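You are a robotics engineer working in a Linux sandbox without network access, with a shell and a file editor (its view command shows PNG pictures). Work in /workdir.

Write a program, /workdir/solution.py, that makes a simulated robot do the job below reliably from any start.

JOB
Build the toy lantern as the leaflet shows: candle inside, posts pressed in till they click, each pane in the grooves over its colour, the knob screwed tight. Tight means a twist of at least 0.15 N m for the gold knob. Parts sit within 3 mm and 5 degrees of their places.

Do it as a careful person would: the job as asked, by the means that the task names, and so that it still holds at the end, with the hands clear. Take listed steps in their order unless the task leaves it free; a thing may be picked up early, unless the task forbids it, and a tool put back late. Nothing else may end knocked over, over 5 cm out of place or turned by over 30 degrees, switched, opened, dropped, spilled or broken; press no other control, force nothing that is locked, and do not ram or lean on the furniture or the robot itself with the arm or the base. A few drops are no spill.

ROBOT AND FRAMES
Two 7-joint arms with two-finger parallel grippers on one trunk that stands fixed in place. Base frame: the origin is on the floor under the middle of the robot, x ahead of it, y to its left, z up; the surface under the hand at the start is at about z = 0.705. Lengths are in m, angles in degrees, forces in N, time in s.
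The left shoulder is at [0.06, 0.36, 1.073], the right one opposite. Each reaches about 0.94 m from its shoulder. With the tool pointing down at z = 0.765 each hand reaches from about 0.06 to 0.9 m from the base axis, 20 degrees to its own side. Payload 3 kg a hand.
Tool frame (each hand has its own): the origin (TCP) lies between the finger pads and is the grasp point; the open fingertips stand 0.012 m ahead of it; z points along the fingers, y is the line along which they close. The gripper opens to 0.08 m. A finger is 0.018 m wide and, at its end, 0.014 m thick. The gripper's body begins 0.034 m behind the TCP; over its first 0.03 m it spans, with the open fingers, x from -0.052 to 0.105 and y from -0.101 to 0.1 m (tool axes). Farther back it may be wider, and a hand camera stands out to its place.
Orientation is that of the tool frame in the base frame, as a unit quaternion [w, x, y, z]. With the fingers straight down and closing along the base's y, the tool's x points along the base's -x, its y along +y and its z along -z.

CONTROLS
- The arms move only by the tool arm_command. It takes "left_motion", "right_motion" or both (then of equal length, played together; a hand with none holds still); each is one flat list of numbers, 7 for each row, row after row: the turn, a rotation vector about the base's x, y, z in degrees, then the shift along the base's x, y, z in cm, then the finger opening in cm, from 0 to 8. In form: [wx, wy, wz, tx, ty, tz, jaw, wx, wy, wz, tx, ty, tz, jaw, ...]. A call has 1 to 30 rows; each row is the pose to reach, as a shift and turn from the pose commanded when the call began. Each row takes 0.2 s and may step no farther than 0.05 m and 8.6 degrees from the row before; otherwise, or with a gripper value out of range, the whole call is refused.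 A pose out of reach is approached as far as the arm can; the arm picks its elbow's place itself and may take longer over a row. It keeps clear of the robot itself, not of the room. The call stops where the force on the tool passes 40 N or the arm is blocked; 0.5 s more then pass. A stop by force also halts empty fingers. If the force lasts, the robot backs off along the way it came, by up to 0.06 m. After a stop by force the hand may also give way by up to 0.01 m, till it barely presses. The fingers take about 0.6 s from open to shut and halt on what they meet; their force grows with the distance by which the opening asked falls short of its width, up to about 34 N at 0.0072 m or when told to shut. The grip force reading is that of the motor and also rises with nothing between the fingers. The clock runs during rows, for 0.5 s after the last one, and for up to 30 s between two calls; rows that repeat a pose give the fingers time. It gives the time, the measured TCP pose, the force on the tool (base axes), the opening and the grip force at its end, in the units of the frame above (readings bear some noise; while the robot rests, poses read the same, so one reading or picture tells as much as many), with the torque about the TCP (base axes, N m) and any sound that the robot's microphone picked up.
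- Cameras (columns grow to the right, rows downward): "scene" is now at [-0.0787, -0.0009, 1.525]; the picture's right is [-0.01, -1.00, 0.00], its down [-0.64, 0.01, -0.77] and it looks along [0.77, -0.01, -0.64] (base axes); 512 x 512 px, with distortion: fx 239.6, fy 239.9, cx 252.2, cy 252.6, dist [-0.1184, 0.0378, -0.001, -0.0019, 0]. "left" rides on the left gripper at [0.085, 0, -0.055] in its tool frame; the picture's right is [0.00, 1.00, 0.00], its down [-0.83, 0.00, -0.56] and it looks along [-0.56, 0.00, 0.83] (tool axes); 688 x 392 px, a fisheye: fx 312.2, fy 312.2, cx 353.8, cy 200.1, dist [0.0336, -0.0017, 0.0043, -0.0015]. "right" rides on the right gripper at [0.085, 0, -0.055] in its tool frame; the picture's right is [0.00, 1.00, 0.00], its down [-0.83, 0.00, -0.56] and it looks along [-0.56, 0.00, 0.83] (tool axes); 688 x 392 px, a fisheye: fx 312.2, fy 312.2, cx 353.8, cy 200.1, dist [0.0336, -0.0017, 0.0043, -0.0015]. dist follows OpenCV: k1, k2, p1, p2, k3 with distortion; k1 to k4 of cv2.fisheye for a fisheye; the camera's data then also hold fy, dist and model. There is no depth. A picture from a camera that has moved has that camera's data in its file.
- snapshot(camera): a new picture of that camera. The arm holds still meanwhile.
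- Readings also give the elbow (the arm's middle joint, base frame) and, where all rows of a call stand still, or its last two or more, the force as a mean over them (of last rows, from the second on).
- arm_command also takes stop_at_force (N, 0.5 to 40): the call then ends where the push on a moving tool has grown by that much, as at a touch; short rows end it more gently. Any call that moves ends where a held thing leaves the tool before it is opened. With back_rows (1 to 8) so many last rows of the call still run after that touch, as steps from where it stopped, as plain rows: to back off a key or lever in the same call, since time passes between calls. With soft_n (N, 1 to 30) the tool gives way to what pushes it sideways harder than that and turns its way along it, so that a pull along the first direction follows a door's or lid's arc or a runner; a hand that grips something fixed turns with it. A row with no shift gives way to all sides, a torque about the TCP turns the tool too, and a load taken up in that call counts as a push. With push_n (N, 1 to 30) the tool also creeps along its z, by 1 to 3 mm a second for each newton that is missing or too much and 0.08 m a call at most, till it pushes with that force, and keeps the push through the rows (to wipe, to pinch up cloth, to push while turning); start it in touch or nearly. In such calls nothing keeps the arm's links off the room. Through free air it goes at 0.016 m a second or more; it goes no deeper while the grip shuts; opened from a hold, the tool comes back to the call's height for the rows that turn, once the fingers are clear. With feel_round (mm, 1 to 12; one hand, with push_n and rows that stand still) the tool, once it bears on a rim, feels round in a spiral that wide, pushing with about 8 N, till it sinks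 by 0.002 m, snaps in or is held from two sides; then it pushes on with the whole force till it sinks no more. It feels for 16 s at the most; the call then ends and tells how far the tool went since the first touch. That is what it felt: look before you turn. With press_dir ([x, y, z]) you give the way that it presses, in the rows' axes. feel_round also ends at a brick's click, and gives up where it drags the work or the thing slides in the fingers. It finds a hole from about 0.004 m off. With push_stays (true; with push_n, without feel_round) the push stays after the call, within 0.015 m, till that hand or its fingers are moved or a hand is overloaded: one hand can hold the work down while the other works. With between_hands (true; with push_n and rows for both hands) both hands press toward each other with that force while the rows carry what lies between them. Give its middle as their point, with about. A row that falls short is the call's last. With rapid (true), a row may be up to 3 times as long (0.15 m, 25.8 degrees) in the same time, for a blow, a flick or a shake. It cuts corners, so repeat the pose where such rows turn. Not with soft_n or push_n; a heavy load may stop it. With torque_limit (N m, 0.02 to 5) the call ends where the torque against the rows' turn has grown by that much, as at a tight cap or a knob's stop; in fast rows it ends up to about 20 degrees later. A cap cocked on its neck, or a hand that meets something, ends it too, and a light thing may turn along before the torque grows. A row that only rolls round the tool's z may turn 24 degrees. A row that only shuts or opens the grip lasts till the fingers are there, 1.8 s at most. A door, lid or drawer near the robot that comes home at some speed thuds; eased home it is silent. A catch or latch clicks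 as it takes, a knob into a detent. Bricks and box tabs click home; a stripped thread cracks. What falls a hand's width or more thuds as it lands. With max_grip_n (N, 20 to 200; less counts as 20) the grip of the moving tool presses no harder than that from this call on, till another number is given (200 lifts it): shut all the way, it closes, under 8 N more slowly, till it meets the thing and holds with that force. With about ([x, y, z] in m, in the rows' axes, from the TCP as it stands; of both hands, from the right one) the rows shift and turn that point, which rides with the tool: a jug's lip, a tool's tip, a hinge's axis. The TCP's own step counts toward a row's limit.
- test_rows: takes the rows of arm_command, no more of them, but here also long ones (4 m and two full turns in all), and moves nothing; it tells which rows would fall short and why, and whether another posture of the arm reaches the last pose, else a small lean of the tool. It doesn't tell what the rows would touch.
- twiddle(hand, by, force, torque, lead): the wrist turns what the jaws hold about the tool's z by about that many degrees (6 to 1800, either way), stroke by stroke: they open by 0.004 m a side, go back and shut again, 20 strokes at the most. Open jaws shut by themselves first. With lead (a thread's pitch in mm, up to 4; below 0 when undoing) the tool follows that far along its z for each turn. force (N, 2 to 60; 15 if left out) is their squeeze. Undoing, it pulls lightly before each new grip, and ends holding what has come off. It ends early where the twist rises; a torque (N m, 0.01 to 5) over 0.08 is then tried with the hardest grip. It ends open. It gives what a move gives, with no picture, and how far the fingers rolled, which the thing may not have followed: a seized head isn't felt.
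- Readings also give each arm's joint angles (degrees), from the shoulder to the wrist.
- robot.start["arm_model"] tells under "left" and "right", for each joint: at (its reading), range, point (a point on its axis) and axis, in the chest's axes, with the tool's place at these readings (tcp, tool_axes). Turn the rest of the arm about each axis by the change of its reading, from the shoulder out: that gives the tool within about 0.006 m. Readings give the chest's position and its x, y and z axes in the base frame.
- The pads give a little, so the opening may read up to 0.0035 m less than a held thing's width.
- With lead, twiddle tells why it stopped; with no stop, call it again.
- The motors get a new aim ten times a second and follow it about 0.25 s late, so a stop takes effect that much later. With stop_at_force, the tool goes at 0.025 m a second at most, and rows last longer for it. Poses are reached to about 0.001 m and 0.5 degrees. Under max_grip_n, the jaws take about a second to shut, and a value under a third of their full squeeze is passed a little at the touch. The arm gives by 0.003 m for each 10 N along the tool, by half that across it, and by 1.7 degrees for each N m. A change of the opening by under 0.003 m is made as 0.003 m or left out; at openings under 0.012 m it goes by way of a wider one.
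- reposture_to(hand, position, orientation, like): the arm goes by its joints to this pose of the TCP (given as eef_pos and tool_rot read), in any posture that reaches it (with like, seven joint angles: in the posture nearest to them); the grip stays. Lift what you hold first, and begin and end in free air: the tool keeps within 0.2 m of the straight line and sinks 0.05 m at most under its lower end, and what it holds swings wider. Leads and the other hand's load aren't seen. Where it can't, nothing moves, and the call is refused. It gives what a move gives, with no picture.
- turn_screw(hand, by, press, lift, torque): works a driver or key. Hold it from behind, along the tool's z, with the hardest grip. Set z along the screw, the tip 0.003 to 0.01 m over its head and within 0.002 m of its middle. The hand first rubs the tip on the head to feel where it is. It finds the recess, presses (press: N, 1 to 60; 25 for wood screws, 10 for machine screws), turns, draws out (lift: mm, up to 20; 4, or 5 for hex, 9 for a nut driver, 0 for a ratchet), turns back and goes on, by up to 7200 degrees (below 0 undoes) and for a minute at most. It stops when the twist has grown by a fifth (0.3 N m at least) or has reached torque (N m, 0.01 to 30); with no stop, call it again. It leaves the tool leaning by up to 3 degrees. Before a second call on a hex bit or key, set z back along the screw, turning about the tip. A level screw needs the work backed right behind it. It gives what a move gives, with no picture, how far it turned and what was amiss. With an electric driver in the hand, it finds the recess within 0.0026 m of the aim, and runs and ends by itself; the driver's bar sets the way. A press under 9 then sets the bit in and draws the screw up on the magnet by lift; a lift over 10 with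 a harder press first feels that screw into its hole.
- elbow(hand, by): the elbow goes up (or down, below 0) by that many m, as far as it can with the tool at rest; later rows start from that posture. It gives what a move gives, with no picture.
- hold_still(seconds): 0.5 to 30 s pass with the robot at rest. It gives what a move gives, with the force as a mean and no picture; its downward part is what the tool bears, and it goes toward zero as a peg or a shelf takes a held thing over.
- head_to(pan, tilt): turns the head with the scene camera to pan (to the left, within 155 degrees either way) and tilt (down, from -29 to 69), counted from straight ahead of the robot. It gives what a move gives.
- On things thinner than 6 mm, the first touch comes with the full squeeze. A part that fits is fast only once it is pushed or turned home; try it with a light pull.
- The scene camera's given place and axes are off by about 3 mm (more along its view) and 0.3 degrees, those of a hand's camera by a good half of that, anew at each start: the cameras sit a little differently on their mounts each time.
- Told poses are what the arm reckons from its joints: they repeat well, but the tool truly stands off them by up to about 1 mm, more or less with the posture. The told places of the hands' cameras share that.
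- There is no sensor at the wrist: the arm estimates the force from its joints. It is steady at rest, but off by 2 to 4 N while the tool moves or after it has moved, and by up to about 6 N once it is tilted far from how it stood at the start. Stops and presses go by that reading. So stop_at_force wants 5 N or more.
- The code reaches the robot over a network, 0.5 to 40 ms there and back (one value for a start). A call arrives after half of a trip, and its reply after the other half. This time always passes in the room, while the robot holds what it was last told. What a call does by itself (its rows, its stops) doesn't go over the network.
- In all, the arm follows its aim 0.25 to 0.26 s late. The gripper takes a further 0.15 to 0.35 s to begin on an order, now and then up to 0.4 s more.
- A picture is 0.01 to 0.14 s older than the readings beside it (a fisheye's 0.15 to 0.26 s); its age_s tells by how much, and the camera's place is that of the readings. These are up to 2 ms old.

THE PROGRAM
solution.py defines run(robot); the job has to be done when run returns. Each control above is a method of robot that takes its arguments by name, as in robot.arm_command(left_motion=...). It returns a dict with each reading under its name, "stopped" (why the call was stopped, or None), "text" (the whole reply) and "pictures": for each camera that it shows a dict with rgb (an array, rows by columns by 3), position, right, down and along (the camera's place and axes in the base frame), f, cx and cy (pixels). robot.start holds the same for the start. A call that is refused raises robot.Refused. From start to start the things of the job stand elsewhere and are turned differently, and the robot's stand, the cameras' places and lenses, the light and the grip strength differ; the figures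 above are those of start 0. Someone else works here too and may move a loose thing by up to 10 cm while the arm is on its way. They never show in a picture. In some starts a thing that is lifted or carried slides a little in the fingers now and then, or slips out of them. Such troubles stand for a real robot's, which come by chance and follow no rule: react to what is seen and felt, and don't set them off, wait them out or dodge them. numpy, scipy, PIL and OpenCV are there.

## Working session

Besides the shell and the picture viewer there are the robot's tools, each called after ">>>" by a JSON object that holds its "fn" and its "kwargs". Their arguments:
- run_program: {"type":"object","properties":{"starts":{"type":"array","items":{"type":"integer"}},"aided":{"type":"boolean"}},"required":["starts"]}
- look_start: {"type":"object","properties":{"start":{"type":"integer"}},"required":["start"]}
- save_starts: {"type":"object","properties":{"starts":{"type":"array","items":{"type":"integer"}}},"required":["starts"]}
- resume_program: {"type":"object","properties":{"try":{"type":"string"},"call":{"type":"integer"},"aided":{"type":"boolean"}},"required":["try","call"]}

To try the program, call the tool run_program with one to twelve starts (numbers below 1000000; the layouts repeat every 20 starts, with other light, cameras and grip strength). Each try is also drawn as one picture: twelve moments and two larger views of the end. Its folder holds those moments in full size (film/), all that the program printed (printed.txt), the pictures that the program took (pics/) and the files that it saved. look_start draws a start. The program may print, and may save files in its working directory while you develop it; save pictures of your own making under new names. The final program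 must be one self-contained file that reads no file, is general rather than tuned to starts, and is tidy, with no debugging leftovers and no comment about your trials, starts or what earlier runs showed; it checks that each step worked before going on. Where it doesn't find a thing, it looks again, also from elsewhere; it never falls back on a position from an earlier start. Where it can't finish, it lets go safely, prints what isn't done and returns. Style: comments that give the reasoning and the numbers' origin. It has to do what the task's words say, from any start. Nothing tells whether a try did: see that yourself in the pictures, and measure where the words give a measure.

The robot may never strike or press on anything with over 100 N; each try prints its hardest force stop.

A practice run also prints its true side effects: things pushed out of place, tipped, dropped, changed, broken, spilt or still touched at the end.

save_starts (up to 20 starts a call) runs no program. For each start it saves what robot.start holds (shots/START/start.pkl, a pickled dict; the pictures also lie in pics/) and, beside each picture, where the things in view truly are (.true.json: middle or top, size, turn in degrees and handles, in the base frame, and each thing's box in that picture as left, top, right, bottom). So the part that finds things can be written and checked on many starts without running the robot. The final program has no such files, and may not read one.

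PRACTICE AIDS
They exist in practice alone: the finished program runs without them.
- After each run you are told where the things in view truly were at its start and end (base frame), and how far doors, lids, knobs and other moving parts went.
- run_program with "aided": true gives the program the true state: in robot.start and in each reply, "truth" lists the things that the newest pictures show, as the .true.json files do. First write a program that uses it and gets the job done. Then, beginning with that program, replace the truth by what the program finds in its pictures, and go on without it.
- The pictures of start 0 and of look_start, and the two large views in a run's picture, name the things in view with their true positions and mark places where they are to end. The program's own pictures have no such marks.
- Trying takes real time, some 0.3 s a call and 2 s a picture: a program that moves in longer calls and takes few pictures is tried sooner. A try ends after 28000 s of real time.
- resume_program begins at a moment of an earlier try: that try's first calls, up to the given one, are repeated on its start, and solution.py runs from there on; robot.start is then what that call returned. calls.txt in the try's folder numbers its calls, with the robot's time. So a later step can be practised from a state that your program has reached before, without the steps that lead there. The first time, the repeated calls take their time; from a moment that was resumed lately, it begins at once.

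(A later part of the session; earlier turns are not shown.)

```bash
cd /workdir && sed -n 271,530p src/e_job.py; cat dev/hooks.py dev/e10.py dev/build.sh dev/brief.py dev/story.py
```

```text
    def aim(self, hand, place):
        """Bring the part over its seat, measuring the lantern and the grip on the way.

        Returns the tool's pose with the part seated."""
        part, kind, scene = hand.holds, hand.holds.kind, self.scene
        broad = kind is ROOF  # it hides what lies under it, so it is held aside at first
        for _ in range(5):
            _, chosen = self.choose_seat(hand, part, hand.grip, place, Relief(scene.things(), scene.base[:3, 3]))

            def seated():
                return scene.base @ chosen @ inverse(hand.grip)

            high = backed(seated(), self.cruise(hand, seated()))
            aside = high[:3, 1] * np.sign(-high[:3, 1] @ hand.outward(high))
            views = self.pictures(hand, [hand.eased(shifted(high, 0.16 * broad * aside))])
            if not views:
                hand.unreached.append(high)
                continue
            self.see_grip(hand, views[0])
            if not self.see_lantern(views[0], scene.lantern, 6, hand.load()):
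                self.find_lantern()
                continue
            hover = shifted(seated(), (kind.entry + SLIDE) * UP)
            if not hand.go(at_height(hover, max(hover[2, 3], hand.now[2, 3])), hover, rest=SETTLE):
                hand.unreached.append(hover)
                continue
            view = hand.look()
            self.see_grip(hand, view)
            if broad or self.see_lantern(view, scene.lantern, 2, hand.load()):
                return seated()
        raise GiveUp(f"the {kind.name} could not be brought over its place")

    def enter(self, hand, seated):
        """Start the part into its hole or grooves or onto the rod, feeling for it if it is blocked."""
        kind, rim = hand.holds.kind, seated[2, 3] + hand.holds.kind.entry
        hand.clicked, self.turned = False, 0
        over = at_height(seated, rim + 2.5 * MM)
        # The joints settle up to 0.5 mm off, so the aim is mended just over the rim.
        free = hand.sink(over, 8, rest=2) and (apart(hand.now, over) < 0.4 * MM or hand.sink(over, rest=2))
        if free:
            hand.sink(at_height(seated, rim - min(kind.entry + 3 * MM, 14 * MM)))
        # The knob's thread takes it 3.5 mm down the rod; the touch tells the height to 1.5 mm.
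        touch = hand.now[2, 3]
        if hand.clicked or rim - touch > (2 if kind is KNOB else 3) * MM:
            return True
        hand.play([hand.now] * 3, push_n=8, feel_round=3)
        return hand.clicked or touch - hand.now[2, 3] > 2.8 * MM

    def press_home(self, hand, seated):
        """Take a part that has entered the rest of the way down. Tells whether it may be let go."""
        kind = hand.holds.kind
        if kind is KNOB:
            self.start_thread(hand, seated)
            return True
        end = seated[2, 3] + (kind.short or -3 * MM)
        if hand.now[2, 3] > end + 5 * MM and not hand.clicked:
            hand.sink(at_height(hand.now, end), 8)
        if kind is POST:
            for force in (12, 20, 30, 38):
                if not hand.clicked:
                    hand.play([hand.now] * 8, push_n=force)
            return hand.clicked
        if hand.now[2, 3] > end + 5 * MM:
            hand.play([hand.now] * 10, push_n=10)
        return True

    def holds_fast(self, hand, seated):
        """Try a post or the knob with a light pull of 5 mm. If the lantern comes along, it is set down again."""
        kind, scene = hand.holds.kind, self.scene
        if kind is KNOB:
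            self.start_thread(hand, seated)
        start = hand.now
        hand.rise(5 * MM + max(hand.force[2], 0) * 0.5 * MM, rest=SETTLE)  # a push has bent the arm by 0.5 mm/N
        if kind not in (POST, KNOB):
            return False
        shape = scene.lantern if kind is POST else moved(ROOF.shape, seat(0, 0, 100))
        found, share = fit(shape, shifted(scene.base, 2 * MM * UP), [hand.look()], (2, 2, 3, 1, 1, 15), others=hand.load())
        if (found @ inverse(scene.base) @ start)[2, 3] - start[2, 3] < 2 * MM and share > 0.4:
            return False
        hand.sink(shifted(start, -2 * MM * UP))
        return True

    def put_in(self, hand, place):
        """Two tries at getting the part home. If it won't go, it is put back to be taken anew."""
        for _ in range(2):
            seated = self.aim(hand, place)
            if (self.enter(hand, seated) and self.press_home(hand, seated)) or self.holds_fast(hand, seated):
                return True
        self.put_back(hand)
        return False

    def take_again(self, kind, place):
        """Grip, with the tool upright, a part that stands at this place in the lantern but isn't home."""
        scene = self.scene
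        part, relief = Part(kind, scene.base @ place), Relief(scene.things(), scene.base[:3, 3])
        hand, way = min(((hand, way) for hand in self.hands for way in part.ways() if way[1] == 0),
                        key=lambda each: trouble(each[0], part.grasp(*each[1]), part.opening, relief))
        hand.jaw = part.opening
        self.travel(hand, at_height(part.grasp(*way), part.heights().max() + 32 * MM))
        self.see_lantern(hand.look(), scene.lantern + moved(kind.shape, place), 3)
        part.place = scene.base @ place
        if not self.grip(hand, part, way):
            raise Slipped(hand)
        return hand

    # ------------------------------------------------------------ the knob

    def start_thread(self, hand, seated):
        """Centre the knob on the rod and give it a first 40 degrees."""
        hand.go(at_height(seated, hand.now[2, 3]), push_n=6)
        self.turned -= hand.roll(-40, 8, push_n=6)

    def screw(self, hand):
        """Run the knob down its thread in strokes of the wrist, and tighten it. Tells whether it is tight.

        A push keeps the light lantern from turning along (each newton is good for 0.02 N m) but
        takes from the pads' hold on the knob, so several are tried."""
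        seated = hand.now[:3, 3] - (TURNS - self.turned / 360) * PITCH * UP
        first, level, pushes = len(hand.twists) - 3, None, itertools.cycle((11, 14, 9))
        while self.turned < (TURNS + 2.5) * 360:
            before = hand.yaw(hand.now)
            room, free = before - hand.middle + 145, TURNS * 360 - 25 - self.turned
            tight = False
            if room < 35:
                self.regrip(hand, seated + max(TURNS - self.turned / 360, 0) * PITCH * UP)
                continue
            if free > 5:
                hand.roll(-min(room, free), push_n=6)
            else:
                level = np.median(hand.twists[first:]) if level is None else level  # while it still ran freely
                tight = self.tighten(hand, level, next(pushes))
            self.turned += max(before - hand.yaw(hand.now), 5)
            if tight and self.turned > TURNS * 360 + 25:
                hand.play([pose(hand.now[:3, 3], turn(z=3) @ hand.now[:3, :3])] * 6, push_n=6)  # take the strain off
                return True
        return False

    def regrip(self, hand, middle):
        """Open, turn the wrist back as far as it goes and take the knob again."""
        knob, hand.holds = hand.holds, None
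        hand.set_jaw(knob.opening)
        hand.go(tool_at(middle + 6 * MM * UP, hand.yaw(hand.now)))  # a push leaves the arm's aim some mm deeper
        hand.roll(hand.middle + 145 - hand.yaw(hand.now))
        hand.go(tool_at(middle, hand.middle + 145))
        hand.holds = knob
        hand.set_jaw(0)

    @staticmethod
    def tighten(hand, level, push):
        """Turn on by 15 degrees, and tell whether the knob holds against the twist asked for.

        Each move shifts the twist's reading by chance, by some 0.08 N m. So a high reading is
        followed by small steps, and the mean of eight must lie 0.21 N m over the free-running
        level: the 0.15 N m asked for and twice the mean's scatter."""
        for count in range(1, 9):
            hand.play([pose(hand.now[:3, 3], turn(z=-(2 if count > 1 else 15) * share) @ hand.now[:3, :3])
                       for share in (0.5, 1, 1)], push_n=push)
            if np.mean(hand.twists[-count:]) - level < 0.09 + 0.12 * count / 8:
                return False
        return True

    # ------------------------------------------------------------ checking

    def inspect(self, hand, kind, place):
        """How high the part stands over its seat, or None if it isn't there, seen from up to three sides."""
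        scene = self.scene
        seat_now = scene.base @ place
        x, y = (seat_now - scene.base)[:2, 3]
        # A pane has been seen edge on so far: it is looked at from across the lantern.
        yaws = np.degrees(np.arctan2(y, x)) + np.array([-40, 40]) if kind in PANES else hand.middle + np.array([0, 90])
        height = max(seat_now[2, 3] + kind.top + 42 * MM, self.cruise(hand, tool_at(UP, 0)))
        liked = (hand.yaw(hand.now) + hand.middle) / 2
        tools = sorted((tool_at([*seat_now[:2, 3], height], yaw) for yaw in yaws), key=lambda each: abs(hand.yaw(each) - liked))
        for tool in [None] * (kind not in PANES) + tools:
            for view in [hand.look()] if tool is None else self.pictures(hand, [tool]):
                self.see_lantern(view, scene.lantern + moved(kind.shape, place), 3)
                want, fits = scene.base @ place, []
                for gap in np.arange(0, kind.entry + MM, 7 * MM):
                    if not fits or fits[0][1] < 0.8:
                        fits.append(fit(kind.shape, shifted(want, gap * UP), [view], (0.5, 0.5, 3, 0.3, 0.3, 0.3),
                                        others=scene.near(want)))
                found, share = max(fits, key=lambda each: each[1] + 0.1 * (each is fits[0]))
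                if share > 0.5 and apart(found, want) < 3 * MM:
                    return found[2, 3] - want[2, 3]
        return None

    def see_home(self, hand, kind, place, done):
        """Check the part that was let go, and press or screw it on if need be. False if it isn't there.

        done: whether the work on it ended well."""
        for _ in range(3):
            gap = self.inspect(hand, kind, place)
            if gap is None:
                return kind is POST and hand.clicked
            if done and gap < 2.5 * MM:
                return True
            hand = self.take_again(kind, shifted(place, max(gap, 0) * UP))
            if kind is KNOB:
                self.turned = min(self.turned, (TURNS + 1.5 - gap / PITCH) * 360)  # the gap is known to 1.5 turns
                done = self.screw(hand)
            else:
                hand.clicked, done = False, True
                hand.play([hand.now] * 3, push_n=10, feel_round=3)
                self.press_home(hand, self.scene.base @ place @ inverse(hand.grip))
            self.let_go(hand)
        raise GiveUp(f"the {kind.name} is in its place, but won't go home")

    def build_in(self, kind, place):
        """Fetch a part of this kind and put it into its place, till it is seen to sit there."""
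        for _ in range(6):
            try:
                hand = self.fetch(kind, place)
                if not self.put_in(hand, place):
                    continue
                # A leaning hand can't screw: it lets go, and the knob is taken again.
                done = kind is not KNOB or (tilt_of(hand.now) > 178 and self.screw(hand))
                self.let_go(hand)
            except Slipped as slip:
                hand, done = slip.args[0], kind not in (POST, KNOB)
                hand.clicked = False
                hand.set_jaw(min(kind.width + 18 * MM, 0.08))
                if apart(hand.now, self.scene.base @ place) > 30 * MM:  # else it may have dropped into its place
                    self.look_again()
                    continue
            with contextlib.suppress(Slipped):
                if self.see_home(hand, kind, place, done):
                    self.scene.add(kind, place)
                    return
            self.look_again()
        raise GiveUp(f"the {kind.name} doesn't stay in the fingers or won't go into its place")

    def build(self):
        self.begin()
        while self.scene.todo:
            self.build_in(*self.scene.next_step())

    def clear_away(self):
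        """Put down what is still held, and take both hands away."""
        for hand in self.hands:
            with contextlib.suppress(FellShort, Slipped):
                if hand.holds:
                    self.put_back(hand)
            self.park(hand)


def run(robot):
    job = Job(robot)
    try:
        job.build()
        print("The lantern is built and its knob is tight.")
    except (GiveUp, FellShort, robot.Refused) as reason:
        missing = ", ".join(kind.name for kind, _ in job.scene.todo)
        print(f"Not finished: {reason}. Not built in: {missing}.")
    job.clear_away()


# ======== dev hooks
import time as _time, json as _json, sys as _sys
_log = open('log.txt', 'w')
_state = {'pic': 0, 'calls': -2, 'quiet': 0}
def LOG(*a):
    _log.write(' '.join(str(x) for x in a) + '\n'); _log.flush()
np.set_printoptions(suppress=True, linewidth=200)
def p6(T):
    R = T[:3, :3] if T[2, 2] > -0.5 else T[:3, :3] @ DOWN
    if abs(T[2, 1]) > .8: R = T[:3, :3] @ turn(x=-90)
    return '[' + ' '.join(f'{x:.1f}' for x in np.r_[T[:3, 3]*1000, turn_of(R @ turn(z=-yaw_of(R)))[:2], yaw_of(R)]) + ']'
_take_in = Hand.take_in
_known = ('t:', 'left_', 'right_', 'left joints', 'right joints', 'chest', 'head pan', 'stop')
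_last = {}
_TN = {'candle': 'toy candle', 'post': 'lantern post', 'red pane': 'red picture pane', 'yellow pane': 'yellow picture pane', 'square roof': 'square lantern roof', 'bead': 'green lantern bead', 'round roof': 'round lantern roof', 'knob': 'gold knob'}
def _take(self, reply):
    try:
        return _take_in(self, reply)
    finally:
        if reply is not _last.get(self.name):
            _last[self.name] = reply
            _state['calls'] += 1
            extra = [l for l in reply['text'].split('\n') if l and not l.startswith(_known)]
            tr = ''
            if self.holds and 'truth' in reply:
                c = [o for o in reply['truth'] if o['name'] == _TN[self.holds.kind.name]]
                if c:
                    o = min(c, key=lambda o: np.linalg.norm(np.array(o['centre']) - self.now[:3, 3]))
                    tr = f"T{np.round(carry(inverse(self.now), o['centre'])*1000).astype(int).tolist()} tilt {o['tilt']}"
            LOG(f"    c{_state['calls']} t{reply['t']:.0f}", self.name[0], p6(self.now), 'F', *reply[self.name+'_ft_force'], 'Tz', reply[self.name+'_torque'][2], 'w', round(self.width*1000, 1), (reply['stopped'] or '').split('; the comm')[0].replace('the force on the tool changed by as much as was asked','TOUCH').replace('stopped in ',''), extra or '', tr)
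            if 'truth' in reply:
                with open('truth.txt', 'a') as f: f.write(_json.dumps([_state['calls'], [(o['name'], o.get('centre'), o.get('yaw'), o.get('tilt')) for o in reply['truth']]]) + '\n')
Hand.take_in = _take
_look = Hand.look
def _lk(self):
    v = _look(self); _state['pic'] += 1; _state['calls'] += 1; v.number = _state['pic']
    with open('views.txt', 'a') as f: f.write(_json.dumps([v.number, self.name, self.width, list(self.mount)]) + '\n')
    return v
Hand.look = _lk
_fit = fit
def fit(shape, guess, views, spread, *a, **k):
    r = _fit(shape, guess, views, spread, *a, **k)
    who = _sys._getframe(1).f_code.co_name
    if not _state['quiet'] and who not in ('calibrate', '<listcomp>', 'refine'):
        LOG('   fit', who, [getattr(v, 'number', 0) for v in views], p6(r[0]), 'd', p6(inverse(guess) @ r[0]), f'{r[1]:.2f}')
        with open('fits.txt', 'a') as f: f.write(_json.dumps([who, [getattr(v, 'number', 0) for v in views], guess.tolist(), r[0].tolist(), r[1]]) + '\n')
    return r
_refine = refine
def refine(kind, guess, views, *a, **k):
    r = _refine(kind, guess, views, *a, **k)
    if not _state['quiet']: LOG('   refine', kind.name, [v.number for v in views], p6(r[0]), 'd', p6(inverse(guess) @ r[0]), f'{r[1]:.2f}')
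    return r
import pickle as _pickle, base64 as _b64
_KINDS = {k.name: k for k in (CANDLE, POST, RED_PANE, YELLOW_PANE, ROOF, BEAD, ROUND_ROOF, KNOB)}
def _dump(job, name):
    s = job.scene
    d = dict(base=s.base, built=[i for i, st in enumerate(STEPS) if not any(st[1] is t[1] for t in s.todo)], loose=[(p.kind.name, p.place) for p in s.loose], trays={k: v[0][1] for k, v in s.trays.items()},
             hands=[dict(mount=h.mount, jaw=h.jaw, holds=h.holds and (h.holds.kind.name, h.holds.place), grip=h.grip) for h in job.hands])
    with open('states.txt', 'a') as f: f.write(f"{_state['calls']} {name} {_b64.b64encode(_pickle.dumps(d)).decode()}\n")
def _restore(job, text):
    d = _pickle.loads(_b64.b64decode(text)); s = job.scene
    s.first_views = [job.hands[0].look()]
    s.base = d['base']
    for i in (range(d['built']) if isinstance(d['built'], int) else d['built']): s.add(*STEPS[i])
    s.loose = [Part(_KINDS[n], p) for n, p in d['loose']]
    s.trays = {k: placed((PANE_TRAY, POST_TRAY)[k], v) for k, v in d['trays'].items()}
    for h, e in zip(job.hands, d['hands']):
        h.mount, h.jaw, h.holds, h.grip = e['mount'], e['jaw'], e['holds'] and Part(_KINDS[e['holds'][0]], e['holds'][1]), e['grip']
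def _wrap(cls, name, quiet=False, after=None):
    f = getattr(cls, name)
    def g(self, *a, **k):
        LOG('>', name, *[getattr(x, 'name', None) or getattr(getattr(x, 'kind', None), 'name', '') for x in a])
        _state['quiet'] += quiet
        if name in ('build_in', 'aim', 'enter', 'screw'): _dump(self, name)
        try: r = f(self, *a, **k)
        finally: _state['quiet'] -= quiet
        if isinstance(r, (bool, np.bool_, float, str)) or after or name == 'inspect': LOG('<', name, round(r*1000, 1) if isinstance(r, float) else r if isinstance(r, (bool, np.bool_, str)) else '', after(self) if after else '')
        return r
    setattr(cls, name, g)
_wrap(Scene, 'find_lantern', True, lambda s: p6(s.base) if s.base is not None else '')
_wrap(Scene, 'find_parts', True, lambda s: ' '.join(p.kind.name + p6(p.place) + ('FALLEN' if p.fallen else '') for p in s.loose) + f' trays {len(s.trays)}')
for _n in [n for n, v in vars(Job).items() if callable(v) and not n.startswith('_') and not isinstance(v, staticmethod) and n not in ('cruise', 'travel', 'fly', 'park', 'see_lantern', 'see_grip', 'tighten', 'pictures', 'choose_grasp', 'choose_seat', 'put_in', 'look_again', 'start_thread')]:
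    _wrap(Job, _n)
_calibrate = calibrate
def calibrate(hand, *a):
    r = _calibrate(hand, *a); LOG('   calibrated', hand.name, p6(r[0]), round(r[1], 2), np.round(hand.mount * [1e3, 1e3, 1e3, 1, 1, 1], 2)); return r

# whole job with forced drops (each step with chance CHANCE[kind], once)
import random
CHANCE = {'candle': .6, 'post': .4, 'red pane': .45, 'yellow pane': .45, 'square roof': .15, 'bead': .3, 'round roof': .4, 'knob': .4}
_aim2 = Job.aim
_seen, _rng = set(), []
def _aim_drop(job, hand, place):
    if not _rng: _rng.append(random.Random(int(abs(job.scene.base[0, 3]) * 1e7)))
    rng = _rng[0]
    if id(place) not in _seen:
        _seen.add(id(place))
        if rng.random() < CHANCE[hand.holds.kind.name]:
            other = job.hands[hand is job.hands[0]]; job.park(other)
            target = job.scene.base @ place @ inverse(hand.grip)
            z = job.cruise(hand, hand.now)
            way = [at_height(hand.now, z), hand.eased(at_height(pose(target[:3, 3], hand.now[:3, :3]), z))]
            poses = hand.line(hand.now, way[0], 0.04); up = len(poses); poses += hand.line(way[0], way[1], 0.04)
            k = rng.randrange(2, up + 3) if rng.random() < 0.7 else rng.randrange(2, len(poses))
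            poses = poses[:k + 4][:30]
            rows = []
            for i, each in enumerate(poses):
                rows += [*turn_of(each[:3, :3] @ hand.now[:3, :3].T), *(100 * (each[:3, 3] - hand.now[:3, 3])), 100 * min(hand.width + 0.008, 0.08) if i >= k - 1 else 0]
            LOG('DROP', hand.holds.kind.name, 'at row', k, 'of', up)
            hand.take_in(hand.robot.arm_command(**{hand.name + '_motion': [round(float(v), 4) for v in rows]}))
            hand.set_jaw(0)
    return _aim2(job, hand, place)
Job.aim = _aim_drop
#!/bin/bash
cd /workdir
if [ "$1" = final ]; then cat src/*.py > solution.py; else cat src/*.py dev/hooks.py $1 > solution.py; fi
python3 -m py_compile solution.py
# one line per step: grip truth, fits, stops
import sys,re
for run in [a for a in sys.argv[1:] if a!='-q']:
    print('==',run)
    steps=open(f'/workdir/runs/{run}/log.txt').read().split('> build_in ')[1:]
    for s in steps:
        name=s.split('\n')[0].strip()
        T=re.findall(r'T\[(.*?)\] tilt (\d+)',s)
        seq=[]
        for t,k in T:
            v=[int(x) for x in t.split(',')]
            if not seq or max(abs(a-b) for a,b in zip(v,seq[-1][0]))>1 or abs(int(k)-seq[-1][1])>1: seq.append((v,int(k)))
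        ev=[l[2:].strip()[:24].replace('inspect ','') for l in s.split('\n') if l.startswith('<') and (' False' in l or 'inspect' in l or 'holds_fast' in l)]
        if 'first touch' in s: ev.append('FEEL')
        if '> survey' in s: ev.append('SURVEY')
        if '> put_back' in s: ev.append('PUTBACK')
        if re.search(r'w 0\.\d',s): ev.append('SLIP')
        if 'out of reach' in s: ev.append('REACH')
        ev+=re.findall(r"heard: [^']*",s)
        ref=re.findall(r'refine .* (\d\.\d\d)\n',s)
        ev=[e for e in ev if e!='heard: snap']
        if '-q' in sys.argv and len(seq)<=2 and len(ev)==1 and re.match(r'-?[01]\.',ev[0]) and min(map(float,ref))>.6: continue
        print(f'{name:12s}',' '.join(ref),'|',' '.join(f'{v}{k}'.replace(' ','') for v,k in seq)[:110],'|',', '.join(ev)[:150])
# story.py RUN..: the steps in which something was dropped
import sys,re
for run in sys.argv[1:]:
    print('==',run)
    for s in open(f'/workdir/runs/{run}/log.txt').read().split('> build_in ')[1:]:
        if 'DROP' not in s and '> survey' not in s: continue
        name=s.split('\n')[0].strip(); out=[]
        for l in s.split('\n'):
            if l.startswith('DROP'): out.append('DROP'+l.split('row')[1])
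            elif l.startswith('< find_parts'):
                f=[m for m in re.findall(r'([a-z ]+\[[^]]*\](?:FALLEN)?)',l[12:]) if m.strip().startswith(name) and ('FALLEN' in m or name not in ('post','red pane','yellow pane'))]
                out.append('found'+(''.join(m[m.index('['):] for m in f) or ' -'))
            elif l.startswith('<') and (' False' in l or 'inspect' in l or 'holds_fast' in l): out.append(l[2:].strip())
            elif re.match(r'> (hand_on|put_back|take_again|sight|shove)',l): out.append(' '.join(l[2:].split()[:2]))
            elif 'out of reach' in l: out.append('REACH')
            elif 'passed its limit' in l: out.append('FORCE')
            elif 'first touch' in l: out.append('FEEL')
        print(' ',name+':',' | '.join(out)[:900])
```

```bash
cd /workdir && dev/build.sh dev/none.py && nproc && free -g
```

```text
2
               total        used        free      shared  buff/cache   available
Mem:               3           0           3           0           0           3
Swap:              0           0           0
```

>>> {"fn": "run_program", "kwargs": {"starts": [301,302,304,306,307,309,311,312,313,314], "aided": true}}

```text
start 301: the program ran to its end; ended at 668 s after 394 calls; force stops 0; side effects: none; picture: runs/028_start301/film.png
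truly, at the start (base frame, m): lantern base middle [0.699, -0.13, 0.72], turned -23.0 degrees; toy candle middle [0.508, -0.056, 0.729], turned 108.0 degrees; red picture pane middle [0.732, -0.36, 0.759], turned -90.0 degrees; yellow picture pane middle [0.672, -0.36, 0.759], turned -90.0 degrees; yellow picture pane middle [0.552, -0.36, 0.759], turned -90.0 degrees; red picture pane middle [0.612, -0.36, 0.759], turned -90.0 degrees; square lantern roof middle [0.584, -0.502, 0.758], turned -90.0 degrees; green lantern bead middle [0.535, -0.122, 0.713], turned -80.0 degrees; round lantern roof middle [0.715, -0.469, 0.724], turned -134.0 degrees; lantern post middle [0.705, 0.23, 0.774], turned -90.0 degrees; lantern post middle [0.705, 0.17, 0.774], turned -90.0 degrees; lantern post middle [0.705, 0.11, 0.774], turned -90.0 degrees; lantern post middle [0.705, 0.05, 0.774], turned -90.0 degrees; gold knob middle [0.614, 0.065, 0.721], turned -3.0 degrees; tray of lantern panes middle [0.64, -0.44, 0.716], turned -90.0 degrees; tray of lantern posts middle [0.645, 0.14, 0.715], turned -90.0 degrees
truly, at the end (base frame, m): lantern base middle [0.699, -0.13, 0.72], turned -21.0 degrees; toy candle middle [0.699, -0.129, 0.753], turned 71.0 degrees; red picture pane middle [0.714, -0.091, 0.778], turned 158.0 degrees; yellow picture pane middle [0.737, -0.145, 0.778], turned -111.0 degrees; yellow picture pane middle [0.66, -0.114, 0.778], turned -112.0 degrees; red picture pane middle [0.683, -0.169, 0.778], turned 158.0 degrees; square lantern roof middle [0.699, -0.13, 0.878], turned -21.0 degrees; green lantern bead middle [0.699, -0.13, 0.879], turned -87.0 degrees; round lantern roof middle [0.699, -0.13, 0.901], turned -134.0 degrees; lantern post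 middle [0.753, -0.106, 0.777], turned -22.0 degrees; lantern post middle [0.675, -0.076, 0.777], turned -112.0 degrees; lantern post middle [0.723, -0.185, 0.777], turned -111.0 degrees; lantern post middle [0.644, -0.154, 0.777], turned -111.0 degrees; gold knob middle [0.699, -0.13, 0.926], turned 157.0 degrees; tray of lantern panes middle [0.64, -0.44, 0.716], turned -90.0 degrees
truly, parts that move: left birch drawer slides from 0 (shut) to 304 (open) mm: 0 at the start, 0 to 0 on the way, 0 at the end; top grey drawer slides from 0 (shut) to 296 (open) mm: 0 at the start, 0 to 0 on the way, 0 at the end; middle birch drawer slides from 0 (shut) to 304 (open) mm: 0 at the start, 0 to 0 on the way, 0 at the end
The lantern is built and its knob is tight.

start 302: the program ran to its end; ended at 600 s after 346 calls; force stops 6, the hardest at 57 N; side effects: lantern top is still touched; lantern knob is still touched; picture: runs/028_start302/film.png
truly, at the start (base frame, m): lantern base middle [0.573, -0.07, 0.72], turned 92.0 degrees; toy candle middle [0.449, -0.178, 0.729], turned 127.0 degrees; red picture pane middle [0.634, -0.308, 0.759], turned -91.0 degrees; yellow picture pane middle [0.574, -0.306, 0.759], turned -91.0 degrees; yellow picture pane middle [0.454, -0.304, 0.759], turned -91.0 degrees; red picture pane middle [0.514, -0.305, 0.759], turned -91.0 degrees; square lantern roof middle [0.484, -0.447, 0.758], turned -91.0 degrees; green lantern bead middle [0.379, 0.085, 0.713], turned -78.0 degrees; round lantern roof middle [0.623, -0.474, 0.724], turned 40.0 degrees; lantern post middle [0.61, 0.262, 0.774], turned -86.0 degrees; lantern post middle [0.613, 0.202, 0.774], turned -86.0 degrees; lantern post middle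 [0.617, 0.142, 0.774], turned -86.0 degrees; lantern post middle [0.621, 0.082, 0.774], turned -86.0 degrees; gold knob middle [0.539, 0.251, 0.721], turned -130.0 degrees; tray of lantern panes middle [0.541, -0.386, 0.716], turned -91.0 degrees; lantern leaflet middle [0.883, 0.089, 0.838], turned -80.0 degrees
truly, at the end (base frame, m): lantern base middle [0.571, -0.069, 0.72], turned 93.0 degrees; red picture pane middle [0.529, -0.071, 0.778], turned -87.0 degrees; yellow picture pane middle [0.572, -0.111, 0.778], turned -177.0 degrees; yellow picture pane middle [0.569, -0.027, 0.778], turned -177.0 degrees; red picture pane middle [0.613, -0.067, 0.778], turned -87.0 degrees; square lantern roof middle [0.459, 0.422, 0.98], turned -101.0 degrees; round lantern roof middle [0.461, 0.421, 1.005], turned 25.0 degrees; lantern post middle [0.615, -0.109, 0.777], turned 3.0 degrees; lantern post middle [0.611, -0.025, 0.777], turned 3.0 degrees; lantern post middle [0.527, -0.029, 0.777], turned 3.0 degrees; lantern post middle [0.531, -0.113, 0.777], turned -88.0 degrees; gold knob middle [0.464, 0.421, 1.036], turned -95.0 degrees; tray of lantern panes middle [0.542, -0.386, 0.716], turned -91.0 degrees; tray of lantern posts middle [0.555, 0.172, 0.715], turned -86.0 degrees; blue cylinder block middle [0.758, -0.393, 0.724], turned -73.0 degrees; green hexagon block middle [0.758, -0.499, 0.724], turned -39.0 degrees
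truly, parts that move: left birch drawer slides from 0 (shut) to 304 (open) mm: 0 at the start, 0 to 0 on the way, 0 at the end; top grey drawer slides from 0 (shut) to 296 (open) mm: 0 at the start, 0 to 0 on the way, 0 at the end; middle birch drawer slides from 0 (shut) to 304 (open) mm: 0 at the start, 0 to 0 on the way, 0 at the end
Not finished: the lantern's base is not to be seen. Not built in: knob.

start 304: the program ran to its end; ended at 715 s after 422 calls; force stops 0; side effects: none; picture: runs/028_start304/film.png
truly, at the start (base frame, m): lantern base middle [0.661, -0.03, 0.72], turned 102.0 degrees; toy candle middle [0.582, 0.346, 0.734], turned -83.0 degrees; red picture pane middle [0.682, -0.26, 0.759], turned -90.0 degrees; yellow picture pane middle [0.622, -0.26, 0.759], turned -90.0 degrees; yellow picture pane middle [0.502, -0.26, 0.759], turned -90.0 degrees; red picture pane middle [0.562, -0.26, 0.759], turned -90.0 degrees; square lantern roof middle [0.534, -0.402, 0.758], turned -90.0 degrees; green lantern bead middle [0.507, 0.451, 0.713], turned 124.0 degrees; round lantern roof middle [0.676, -0.373, 0.724], turned -42.0 degrees; lantern post middle [0.665, 0.315, 0.774], turned -88.0 degrees; lantern post middle [0.667, 0.255, 0.774], turned -88.0 degrees; lantern post middle [0.669, 0.195, 0.774], turned -88.0 degrees; lantern post middle [0.671, 0.135, 0.774], turned -88.0 degrees; gold knob middle [0.462, 0.0, 0.716], turned 81.0 degrees; tray of lantern posts middle [0.608, 0.223, 0.715], turned -88.0 degrees; tray of lantern panes middle [0.59, -0.34, 0.716], turned -90.0 degrees
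truly, at the end (base frame, m): lantern base middle [0.661, -0.03, 0.72], turned 100.0 degrees; red picture pane middle [0.619, -0.037, 0.778], turned -79.0 degrees; yellow picture pane middle [0.667, -0.071, 0.778], turned -170.0 degrees; square lantern roof middle [0.661, -0.03, 0.878], turned -81.0 degrees; green lantern bead middle [0.661, -0.03, 0.879], turned 118.0 degrees; round lantern roof middle [0.66, -0.029, 0.901], turned -16.0 degrees; lantern post middle [0.612, 0.004, 0.777], turned 10.0 degrees; lantern post middle [0.627, -0.078, 0.777], turned 10.0 degrees; lantern post middle [0.709, -0.064, 0.777], turned 10.0 degrees; gold knob middle [0.661, -0.03, 0.926], turned 124.0 degrees; tray of lantern panes middle [0.59, -0.34, 0.716], turned -90.0 degrees; tray of lantern posts middle [0.608, 0.223, 0.715], turned -88.0 degrees; middle birch drawer middle [0.581, -0.428, 0.591], slid to 0.0 (shut 0.0, open 0.304)
truly, parts that move: middle birch drawer slides from 0 (shut) to 304 (open) mm: 0 at the start, 0 to 0 on the way, 0 at the end; top grey drawer slides from 0 (shut) to 296 (open) mm: 0 at the start, 0 to 0 on the way, 0 at the end; left birch drawer slides from 0 (shut) to 304 (open) mm: 0 at the start, 0 to 0 on the way, 0 at the end
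The lantern is built and its knob is tight.

start 306: the program ran to its end; ended at 1025 s after 552 calls; force stops 0; side effects: none; picture: runs/028_start306/film.png
truly, at the start (base frame, m): lantern base middle [0.638, 0.015, 0.72], turned 67.0 degrees; toy candle middle [0.482, 0.009, 0.729], turned -101.0 degrees; red picture pane middle [0.682, -0.16, 0.759], turned -90.0 degrees; yellow picture pane middle [0.622, -0.16, 0.759], turned -90.0 degrees; yellow picture pane middle [0.502, -0.16, 0.759], turned -90.0 degrees; red picture pane middle [0.562, -0.16, 0.759], turned -90.0 degrees; square lantern roof middle [0.534, -0.302, 0.758], turned -90.0 degrees; green lantern bead middle [0.475, 0.549, 0.713], turned 64.0 degrees; round lantern roof middle [0.67, -0.295, 0.724], turned -90.0 degrees; lantern post middle [0.658, 0.421, 0.774], turned -92.0 degrees; lantern post middle [0.656, 0.361, 0.774], turned -92.0 degrees; lantern post middle [0.654, 0.301, 0.774], turned -92.0 degrees; lantern post middle [0.652, 0.241, 0.774], turned -92.0 degrees; gold knob middle [0.596, 0.398, 0.721], turned -124.0 degrees; tray of lantern panes middle [0.59, -0.24, 0.716], turned -90.0 degrees; blue cylinder block middle [0.808, -0.243, 0.724], turned -73.0 degrees
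truly, at the end (base frame, m): lantern base middle [0.635, 0.012, 0.72], turned 67.0 degrees; yellow picture pane middle [0.619, -0.026, 0.778], turned 157.0 degrees; red picture pane middle [0.597, 0.029, 0.778], turned -113.0 degrees; square lantern roof middle [0.635, 0.012, 0.878], turned -23.0 degrees; green lantern bead middle [0.636, 0.012, 0.879], turned 70.0 degrees; round lantern roof middle [0.636, 0.011, 0.901], turned -91.0 degrees; lantern post middle [0.658, -0.043, 0.777], turned -23.0 degrees; lantern post middle [0.613, 0.067, 0.777], turned -23.0 degrees; lantern post middle [0.58, -0.01, 0.777], turned -113.0 degrees; gold knob middle [0.635, 0.012, 0.926], turned -83.0 degrees; tray of lantern posts middle [0.595, 0.333, 0.715], turned -92.0 degrees; tray of lantern panes middle [0.589, -0.24, 0.716], turned -90.0 degrees; glockenspiel mallet middle [0.712, -0.52, 0.713], turned -90.0 degrees
truly, parts that move: left birch drawer slides from 0 (shut) to 304 (open) mm: 0 at the start, 0 to 0 on the way, 0 at the end; top grey drawer slides from 0 (shut) to 296 (open) mm: 0 at the start, 0 to 0 on the way, 0 at the end; middle birch drawer slides from 0 (shut) to 304 (open) mm: 0 at the start, 0 to 0 on the way, 0 at the end
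The lantern is built and its knob is tight.

start 307: the program ran to its end; ended at 652 s after 397 calls; force stops 0; side effects: none; picture: runs/028_start307/film.png
truly, at the start (base frame, m): lantern base middle [0.524, -0.076, 0.72], turned -127.0 degrees; toy candle middle [0.438, 0.221, 0.734], turned 108.0 degrees; red picture pane middle [0.582, -0.31, 0.759], turned -90.0 degrees; yellow picture pane middle [0.522, -0.31, 0.759], turned -90.0 degrees; yellow picture pane middle [0.402, -0.31, 0.759], turned -90.0 degrees; red picture pane middle [0.462, -0.31, 0.759], turned -90.0 degrees; square lantern roof middle [0.434, -0.452, 0.758], turned -90.0 degrees; green lantern bead middle [0.389, 0.152, 0.718], turned 95.0 degrees; round lantern roof middle [0.355, -0.2, 0.719], turned -165.0 degrees; lantern post middle [0.555, 0.28, 0.774], turned -90.0 degrees; lantern post middle [0.555, 0.22, 0.774], turned -90.0 degrees; lantern post middle [0.555, 0.16, 0.774], turned -90.0 degrees; lantern post middle [0.555, 0.1, 0.774], turned -90.0 degrees; gold knob middle [0.371, -0.012, 0.716], turned -50.0 degrees; tray of lantern panes middle [0.49, -0.39, 0.716], turned -90.0 degrees; blue cylinder block middle [0.708, -0.393, 0.724], turned -73.0 degrees
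truly, at the end (base frame, m): lantern base middle [0.526, -0.076, 0.72], turned -127.0 degrees; red picture pane middle [0.493, -0.051, 0.778], turned -127.0 degrees; yellow picture pane middle [0.501, -0.11, 0.778], turned 143.0 degrees; square lantern roof middle [0.527, -0.076, 0.878], turned -37.0 degrees; round lantern roof middle [0.526, -0.076, 0.901], turned 180.0 degrees; lantern post middle [0.535, -0.135, 0.777], turned -37.0 degrees; lantern post middle [0.585, -0.068, 0.777], turned -36.0 degrees; lantern post middle [0.518, -0.017, 0.777], turned -37.0 degrees; lantern post middle [0.467, -0.084, 0.777], turned -127.0 degrees; gold knob middle [0.527, -0.076, 0.926], turned 3.0 degrees; tray of lantern panes middle [0.49, -0.39, 0.716], turned -90.0 degrees; blue cylinder block middle [0.708, -0.393, 0.724], turned -73.0 degrees; tray of lantern posts middle [0.495, 0.19, 0.715], turned -90.0 degrees; green hexagon block middle [0.708, -0.499, 0.724], turned -39.0 degrees; yellow triangle block middle [0.735, -0.443, 0.724], turned -56.0 degrees; blue stacking ring middle [0.685, -0.27, 0.714], turned -90.0 degrees
truly, parts that move: shape sorter lid turns from 0 (shut) to 115 (open) degrees: -0 at the start, -0 to -0 on the way, -0 at the end; left birch drawer slides from 0 (shut) to 304 (open) mm: 0 at the start, 0 to 0 on the way, 0 at the end; top grey drawer slides from 0 (shut) to 296 (open) mm: 0 at the start, 0 to 0 on the way, 0 at the end; middle birch drawer slides from 0 (shut) to 304 (open) mm: 0 at the start, 0 to 0 on the way, 0 at the end
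The lantern is built and its knob is tight.

start 309: the program ran to its end; ended at 660 s after 397 calls; force stops 1, the hardest at 40 N; side effects: none; picture: runs/028_start309/film.png
truly, at the start (base frame, m): lantern base middle [0.49, 0.024, 0.72], turned 158.0 degrees; toy candle middle [0.366, 0.077, 0.729], turned -43.0 degrees; red picture pane middle [0.581, -0.201, 0.759], turned -91.0 degrees; yellow picture pane middle [0.521, -0.2, 0.759], turned -91.0 degrees; yellow picture pane middle [0.401, -0.198, 0.759], turned -91.0 degrees; red picture pane middle [0.461, -0.199, 0.759], turned -91.0 degrees; square lantern roof middle [0.432, -0.341, 0.758], turned -91.0 degrees; green lantern bead middle [0.344, 0.188, 0.713], turned -86.0 degrees; round lantern roof middle [0.552, -0.388, 0.724], turned 0.0 degrees; lantern post middle [0.555, 0.38, 0.774], turned -90.0 degrees; lantern post middle [0.555, 0.32, 0.774], turned -90.0 degrees; lantern post middle [0.555, 0.26, 0.774], turned -90.0 degrees; lantern post middle [0.555, 0.2, 0.774], turned -90.0 degrees; gold knob middle [0.4, 0.261, 0.721], turned 132.0 degrees; tray of lantern posts middle [0.495, 0.29, 0.715], turned -90.0 degrees; blue stacking ring middle [0.685, -0.17, 0.714], turned -90.0 degrees
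truly, at the end (base frame, m): lantern base middle [0.491, 0.02, 0.72], turned 152.0 degrees; yellow picture pane middle [0.454, 0.04, 0.778], turned -118.0 degrees; yellow picture pane middle [0.528, 0.0, 0.778], turned -118.0 degrees; red picture pane middle [0.471, -0.017, 0.778], turned 152.0 degrees; square lantern roof middle [0.49, 0.02, 0.878], turned -28.0 degrees; green lantern bead middle [0.49, 0.02, 0.879], turned -114.0 degrees; round lantern roof middle [0.49, 0.02, 0.901], turned -4.0 degrees; lantern post middle [0.434, 0.003, 0.777], turned -28.0 degrees; lantern post middle [0.508, -0.037, 0.777], turned -28.0 degrees; lantern post middle [0.548, 0.037, 0.777], turned -28.0 degrees; lantern post middle [0.474, 0.077, 0.777], turned -119.0 degrees; gold knob middle [0.49, 0.02, 0.926], turned 147.0 degrees; tray of lantern posts middle [0.495, 0.29, 0.715], turned -90.0 degrees; tray of lantern panes middle [0.489, -0.279, 0.716], turned -91.0 degrees; green hexagon block middle [0.708, -0.399, 0.724], turned -39.0 degrees; glockenspiel mallet middle [0.612, -0.57, 0.713], turned -90.0 degrees
truly, parts that move: left birch drawer slides from 0 (shut) to 304 (open) mm: 0 at the start, 0 to 0 on the way, 0 at the end; top grey drawer slides from 0 (shut) to 296 (open) mm: 0 at the start, 0 to 0 on the way, 0 at the end; middle birch drawer slides from 0 (shut) to 304 (open) mm: 0 at the start, 0 to 0 on the way, 0 at the end
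The lantern is built and its knob is tight.

start 311: the program ran to its end; ended at 657 s after 400 calls; force stops 0; side effects: none; picture: runs/028_start311/film.png
truly, at the start (base frame, m): lantern base middle [0.611, -0.083, 0.72], turned -41.0 degrees; toy candle middle [0.464, -0.131, 0.729], turned -28.0 degrees; red picture pane middle [0.632, -0.31, 0.759], turned -90.0 degrees; yellow picture pane middle [0.572, -0.31, 0.759], turned -90.0 degrees; yellow picture pane middle [0.452, -0.31, 0.759], turned -90.0 degrees; red picture pane middle [0.512, -0.31, 0.759], turned -90.0 degrees; square lantern roof middle [0.484, -0.452, 0.758], turned -90.0 degrees; green lantern bead middle [0.551, 0.299, 0.718], turned 146.0 degrees; round lantern roof middle [0.62, -0.445, 0.724], turned -90.0 degrees; lantern post middle [0.605, 0.28, 0.774], turned -90.0 degrees; lantern post middle [0.605, 0.22, 0.774], turned -90.0 degrees; lantern post middle [0.605, 0.16, 0.774], turned -90.0 degrees; lantern post middle [0.605, 0.1, 0.774], turned -90.0 degrees; gold knob middle [0.381, 0.264, 0.716], turned -23.0 degrees; tray of lantern posts middle [0.545, 0.19, 0.715], turned -90.0 degrees; tray of lantern panes middle [0.54, -0.39, 0.716], turned -90.0 degrees
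truly, at the end (base frame, m): lantern base middle [0.609, -0.085, 0.72], turned -43.0 degrees; yellow picture pane middle [0.579, -0.056, 0.778], turned -133.0 degrees; red picture pane middle [0.58, -0.115, 0.778], turned 137.0 degrees; square lantern roof middle [0.61, -0.084, 0.878], turned -43.0 degrees; round lantern roof middle [0.61, -0.085, 0.901], turned -97.0 degrees; lantern post middle [0.55, -0.086, 0.777], turned -43.0 degrees; lantern post middle [0.611, -0.144, 0.777], turned -43.0 degrees; lantern post middle [0.608, -0.025, 0.777], turned -133.0 degrees; gold knob middle [0.61, -0.084, 0.926], turned -2.0 degrees; tray of lantern panes middle [0.54, -0.39, 0.716], turned -90.0 degrees; tray of lantern posts middle [0.545, 0.19, 0.715], turned -90.0 degrees; blue cylinder block middle [0.758, -0.393, 0.724], turned -73.0 degrees; green hexagon block middle [0.758, -0.499, 0.724], turned -39.0 degrees; yellow triangle block middle [0.785, -0.443, 0.724], turned -56.0 degrees; middle birch drawer middle [0.531, -0.478, 0.591], slid to 0.0 (shut 0.0, open 0.304); blue stacking ring middle [0.735, -0.27, 0.714], turned -90.0 degrees
truly, parts that move: left birch drawer slides from 0 (shut) to 304 (open) mm: 0 at the start, 0 to 0 on the way, 0 at the end; top grey drawer slides from 0 (shut) to 296 (open) mm: 0 at the start, 0 to 0 on the way, 0 at the end; middle birch drawer slides from 0 (shut) to 304 (open) mm: 0 at the start, 0 to 0 on the way, 0 at the end
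The lantern is built and its knob is tight.

start 312: the program ran to its end; ended at 550 s after 277 calls; force stops 0; side effects: none; picture: runs/028_start312/film.png
truly, at the start (base frame, m): lantern base middle [0.688, -0.02, 0.72], turned 163.0 degrees; toy candle middle [0.622, 0.166, 0.734], turned 21.0 degrees; red picture pane middle [0.732, -0.26, 0.759], turned -90.0 degrees; yellow picture pane middle [0.672, -0.26, 0.759], turned -90.0 degrees; yellow picture pane middle [0.552, -0.26, 0.759], turned -90.0 degrees; red picture pane middle [0.612, -0.26, 0.759], turned -90.0 degrees; square lantern roof middle [0.584, -0.402, 0.758], turned -90.0 degrees; green lantern bead middle [0.567, -0.049, 0.713], turned -143.0 degrees; round lantern roof middle [0.715, -0.406, 0.724], turned -153.0 degrees; lantern post middle [0.709, 0.319, 0.774], turned -94.0 degrees; lantern post middle [0.704, 0.26, 0.774], turned -94.0 degrees; lantern post middle [0.7, 0.2, 0.774], turned -94.0 degrees; lantern post middle [0.695, 0.14, 0.774], turned -94.0 degrees; gold knob middle [0.529, 0.231, 0.721], turned -100.0 degrees; tray of lantern posts middle [0.642, 0.234, 0.715], turned -94.0 degrees; tray of lantern panes middle [0.64, -0.34, 0.716], turned -90.0 degrees
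truly, at the end (base frame, m): lantern base middle [0.688, -0.019, 0.72], turned 163.0 degrees; toy candle middle [0.689, -0.019, 0.753], turned 4.0 degrees; red picture pane middle [0.732, -0.26, 0.759], turned -90.0 degrees; yellow picture pane middle [0.672, -0.26, 0.759], turned -90.0 degrees; yellow picture pane middle [0.552, -0.26, 0.759], turned -90.0 degrees; red picture pane middle [0.612, -0.26, 0.759], turned -90.0 degrees; square lantern roof middle [0.584, -0.402, 0.758], turned -90.0 degrees; green lantern bead middle [0.567, -0.049, 0.713], turned -143.0 degrees; round lantern roof middle [0.715, -0.406, 0.724], turned -153.0 degrees; lantern post middle [0.636, -0.047, 0.777], turned -17.0 degrees; lantern post middle [0.716, -0.072, 0.777], turned -18.0 degrees; lantern post middle [0.698, 0.169, 0.772], turned -94.0 degrees; lantern post middle [0.694, 0.13, 0.775], turned -94.0 degrees; gold knob middle [0.529, 0.231, 0.721], turned -100.0 degrees; tray of lantern panes middle [0.64, -0.34, 0.716], turned -90.0 degrees; tray of lantern posts middle [0.642, 0.234, 0.715], turned -94.0 degrees
truly, parts that move: left birch drawer slides from 0 (shut) to 304 (open) mm: 0 at the start, 0 to 0 on the way, 0 at the end
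Not finished: no post could be found and picked up. Not built in: post, post, red pane, red pane, yellow pane, yellow pane, square roof, bead, round roof, knob.

start 313: the program ran to its end; ended at 683 s after 392 calls; force stops 0; side effects: none; picture: runs/028_start313/film.png
truly, at the start (base frame, m): lantern base middle [0.706, -0.01, 0.72], turned 65.0 degrees; toy candle middle [0.474, 0.184, 0.729], turned -95.0 degrees; red picture pane middle [0.732, -0.21, 0.759], turned -90.0 degrees; yellow picture pane middle [0.672, -0.21, 0.759], turned -90.0 degrees; yellow picture pane middle [0.552, -0.21, 0.759], turned -90.0 degrees; red picture pane middle [0.612, -0.21, 0.759], turned -90.0 degrees; square lantern roof middle [0.584, -0.352, 0.758], turned -90.0 degrees; green lantern bead middle [0.638, 0.219, 0.718], turned -48.0 degrees; round lantern roof middle [0.72, -0.345, 0.724], turned -90.0 degrees; lantern post middle [0.705, 0.38, 0.774], turned -90.0 degrees; lantern post middle [0.705, 0.32, 0.774], turned -90.0 degrees; lantern post middle [0.705, 0.26, 0.774], turned -90.0 degrees; lantern post middle [0.705, 0.2, 0.774], turned -90.0 degrees; gold knob middle [0.502, 0.004, 0.716], turned 107.0 degrees; tray of lantern posts middle [0.645, 0.29, 0.715], turned -90.0 degrees; tray of lantern panes middle [0.64, -0.29, 0.716], turned -90.0 degrees
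truly, at the end (base frame, m): lantern base middle [0.708, -0.013, 0.72], turned 69.0 degrees; red picture pane middle [0.669, 0.003, 0.778], turned -111.0 degrees; yellow picture pane middle [0.693, -0.052, 0.778], turned 159.0 degrees; square lantern roof middle [0.708, -0.013, 0.878], turned -22.0 degrees; green lantern bead middle [0.708, -0.013, 0.879], turned -40.0 degrees; round lantern roof middle [0.708, -0.013, 0.901], turned -89.0 degrees; lantern post middle [0.732, -0.067, 0.777], turned -21.0 degrees; lantern post middle [0.685, 0.041, 0.777], turned -21.0 degrees; lantern post middle [0.654, -0.037, 0.777], turned -112.0 degrees; gold knob middle [0.708, -0.013, 0.926], turned 167.0 degrees; tray of lantern panes middle [0.64, -0.29, 0.716], turned -90.0 degrees; tray of lantern posts middle [0.645, 0.29, 0.715], turned -90.0 degrees
truly, parts that move: left birch drawer slides from 0 (shut) to 304 (open) mm: 0 at the start, 0 to 0 on the way, 0 at the end; top grey drawer slides from 0 (shut) to 296 (open) mm: 0 at the start, 0 to 0 on the way, 0 at the end; middle birch drawer slides from 0 (shut) to 304 (open) mm: 0 at the start, 0 to 0 on the way, 0 at the end
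The lantern is built and its knob is tight.

start 314: the program ran to its end; ended at 684 s after 406 calls; force stops 0; side effects: none; picture: runs/028_start314/film.png
truly, at the start (base frame, m): lantern base middle [0.619, -0.115, 0.72], turned 138.0 degrees; toy candle middle [0.476, -0.083, 0.729], turned 37.0 degrees; red picture pane middle [0.632, -0.31, 0.759], turned -90.0 degrees; yellow picture pane middle [0.572, -0.31, 0.759], turned -90.0 degrees; yellow picture pane middle [0.452, -0.31, 0.759], turned -90.0 degrees; red picture pane middle [0.512, -0.31, 0.759], turned -90.0 degrees; square lantern roof middle [0.484, -0.452, 0.758], turned -90.0 degrees; green lantern bead middle [0.433, 0.206, 0.718], turned 100.0 degrees; round lantern roof middle [0.62, -0.445, 0.724], turned -90.0 degrees; lantern post middle [0.613, 0.243, 0.774], turned -96.0 degrees; lantern post middle [0.607, 0.183, 0.774], turned -96.0 degrees; lantern post middle [0.601, 0.124, 0.774], turned -96.0 degrees; lantern post middle [0.594, 0.064, 0.774], turned -96.0 degrees; gold knob middle [0.539, 0.254, 0.721], turned -40.0 degrees; tray of lantern panes middle [0.54, -0.39, 0.716], turned -90.0 degrees; tray of lantern posts middle [0.544, 0.16, 0.715], turned -96.0 degrees
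truly, at the end (base frame, m): lantern base middle [0.621, -0.113, 0.72], turned 137.0 degrees; yellow picture pane middle [0.59, -0.084, 0.778], turned -133.0 degrees; red picture pane middle [0.592, -0.144, 0.778], turned 137.0 degrees; square lantern roof middle [0.621, -0.113, 0.878], turned -42.0 degrees; round lantern roof middle [0.621, -0.113, 0.901], turned -96.0 degrees; lantern post middle [0.561, -0.115, 0.777], turned -43.0 degrees; lantern post middle [0.618, -0.054, 0.777], turned -133.0 degrees; lantern post middle [0.623, -0.172, 0.777], turned -132.0 degrees; gold knob middle [0.621, -0.113, 0.926], turned 39.0 degrees; tray of lantern panes middle [0.54, -0.39, 0.716], turned -90.0 degrees; tray of lantern posts middle [0.544, 0.16, 0.715], turned -96.0 degrees; blue cylinder block middle [0.758, -0.393, 0.724], turned -73.0 degrees; green hexagon block middle [0.758, -0.499, 0.724], turned -39.0 degrees; yellow triangle block middle [0.785, -0.443, 0.724], turned -56.0 degrees; blue stacking ring middle [0.735, -0.27, 0.714], turned -90.0 degrees; middle birch drawer middle [0.531, -0.478, 0.591], slid to 0.0 (shut 0.0, open 0.304)
truly, parts that move: left birch drawer slides from 0 (shut) to 304 (open) mm: 0 at the start, 0 to 0 on the way, 0 at the end; top grey drawer slides from 0 (shut) to 296 (open) mm: 0 at the start, 0 to 0 on the way, 0 at the end; middle birch drawer slides from 0 (shut) to 304 (open) mm: 0 at the start, 0 to 0 on the way, 0 at the end
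The lantern is built and its knob is tight.
```

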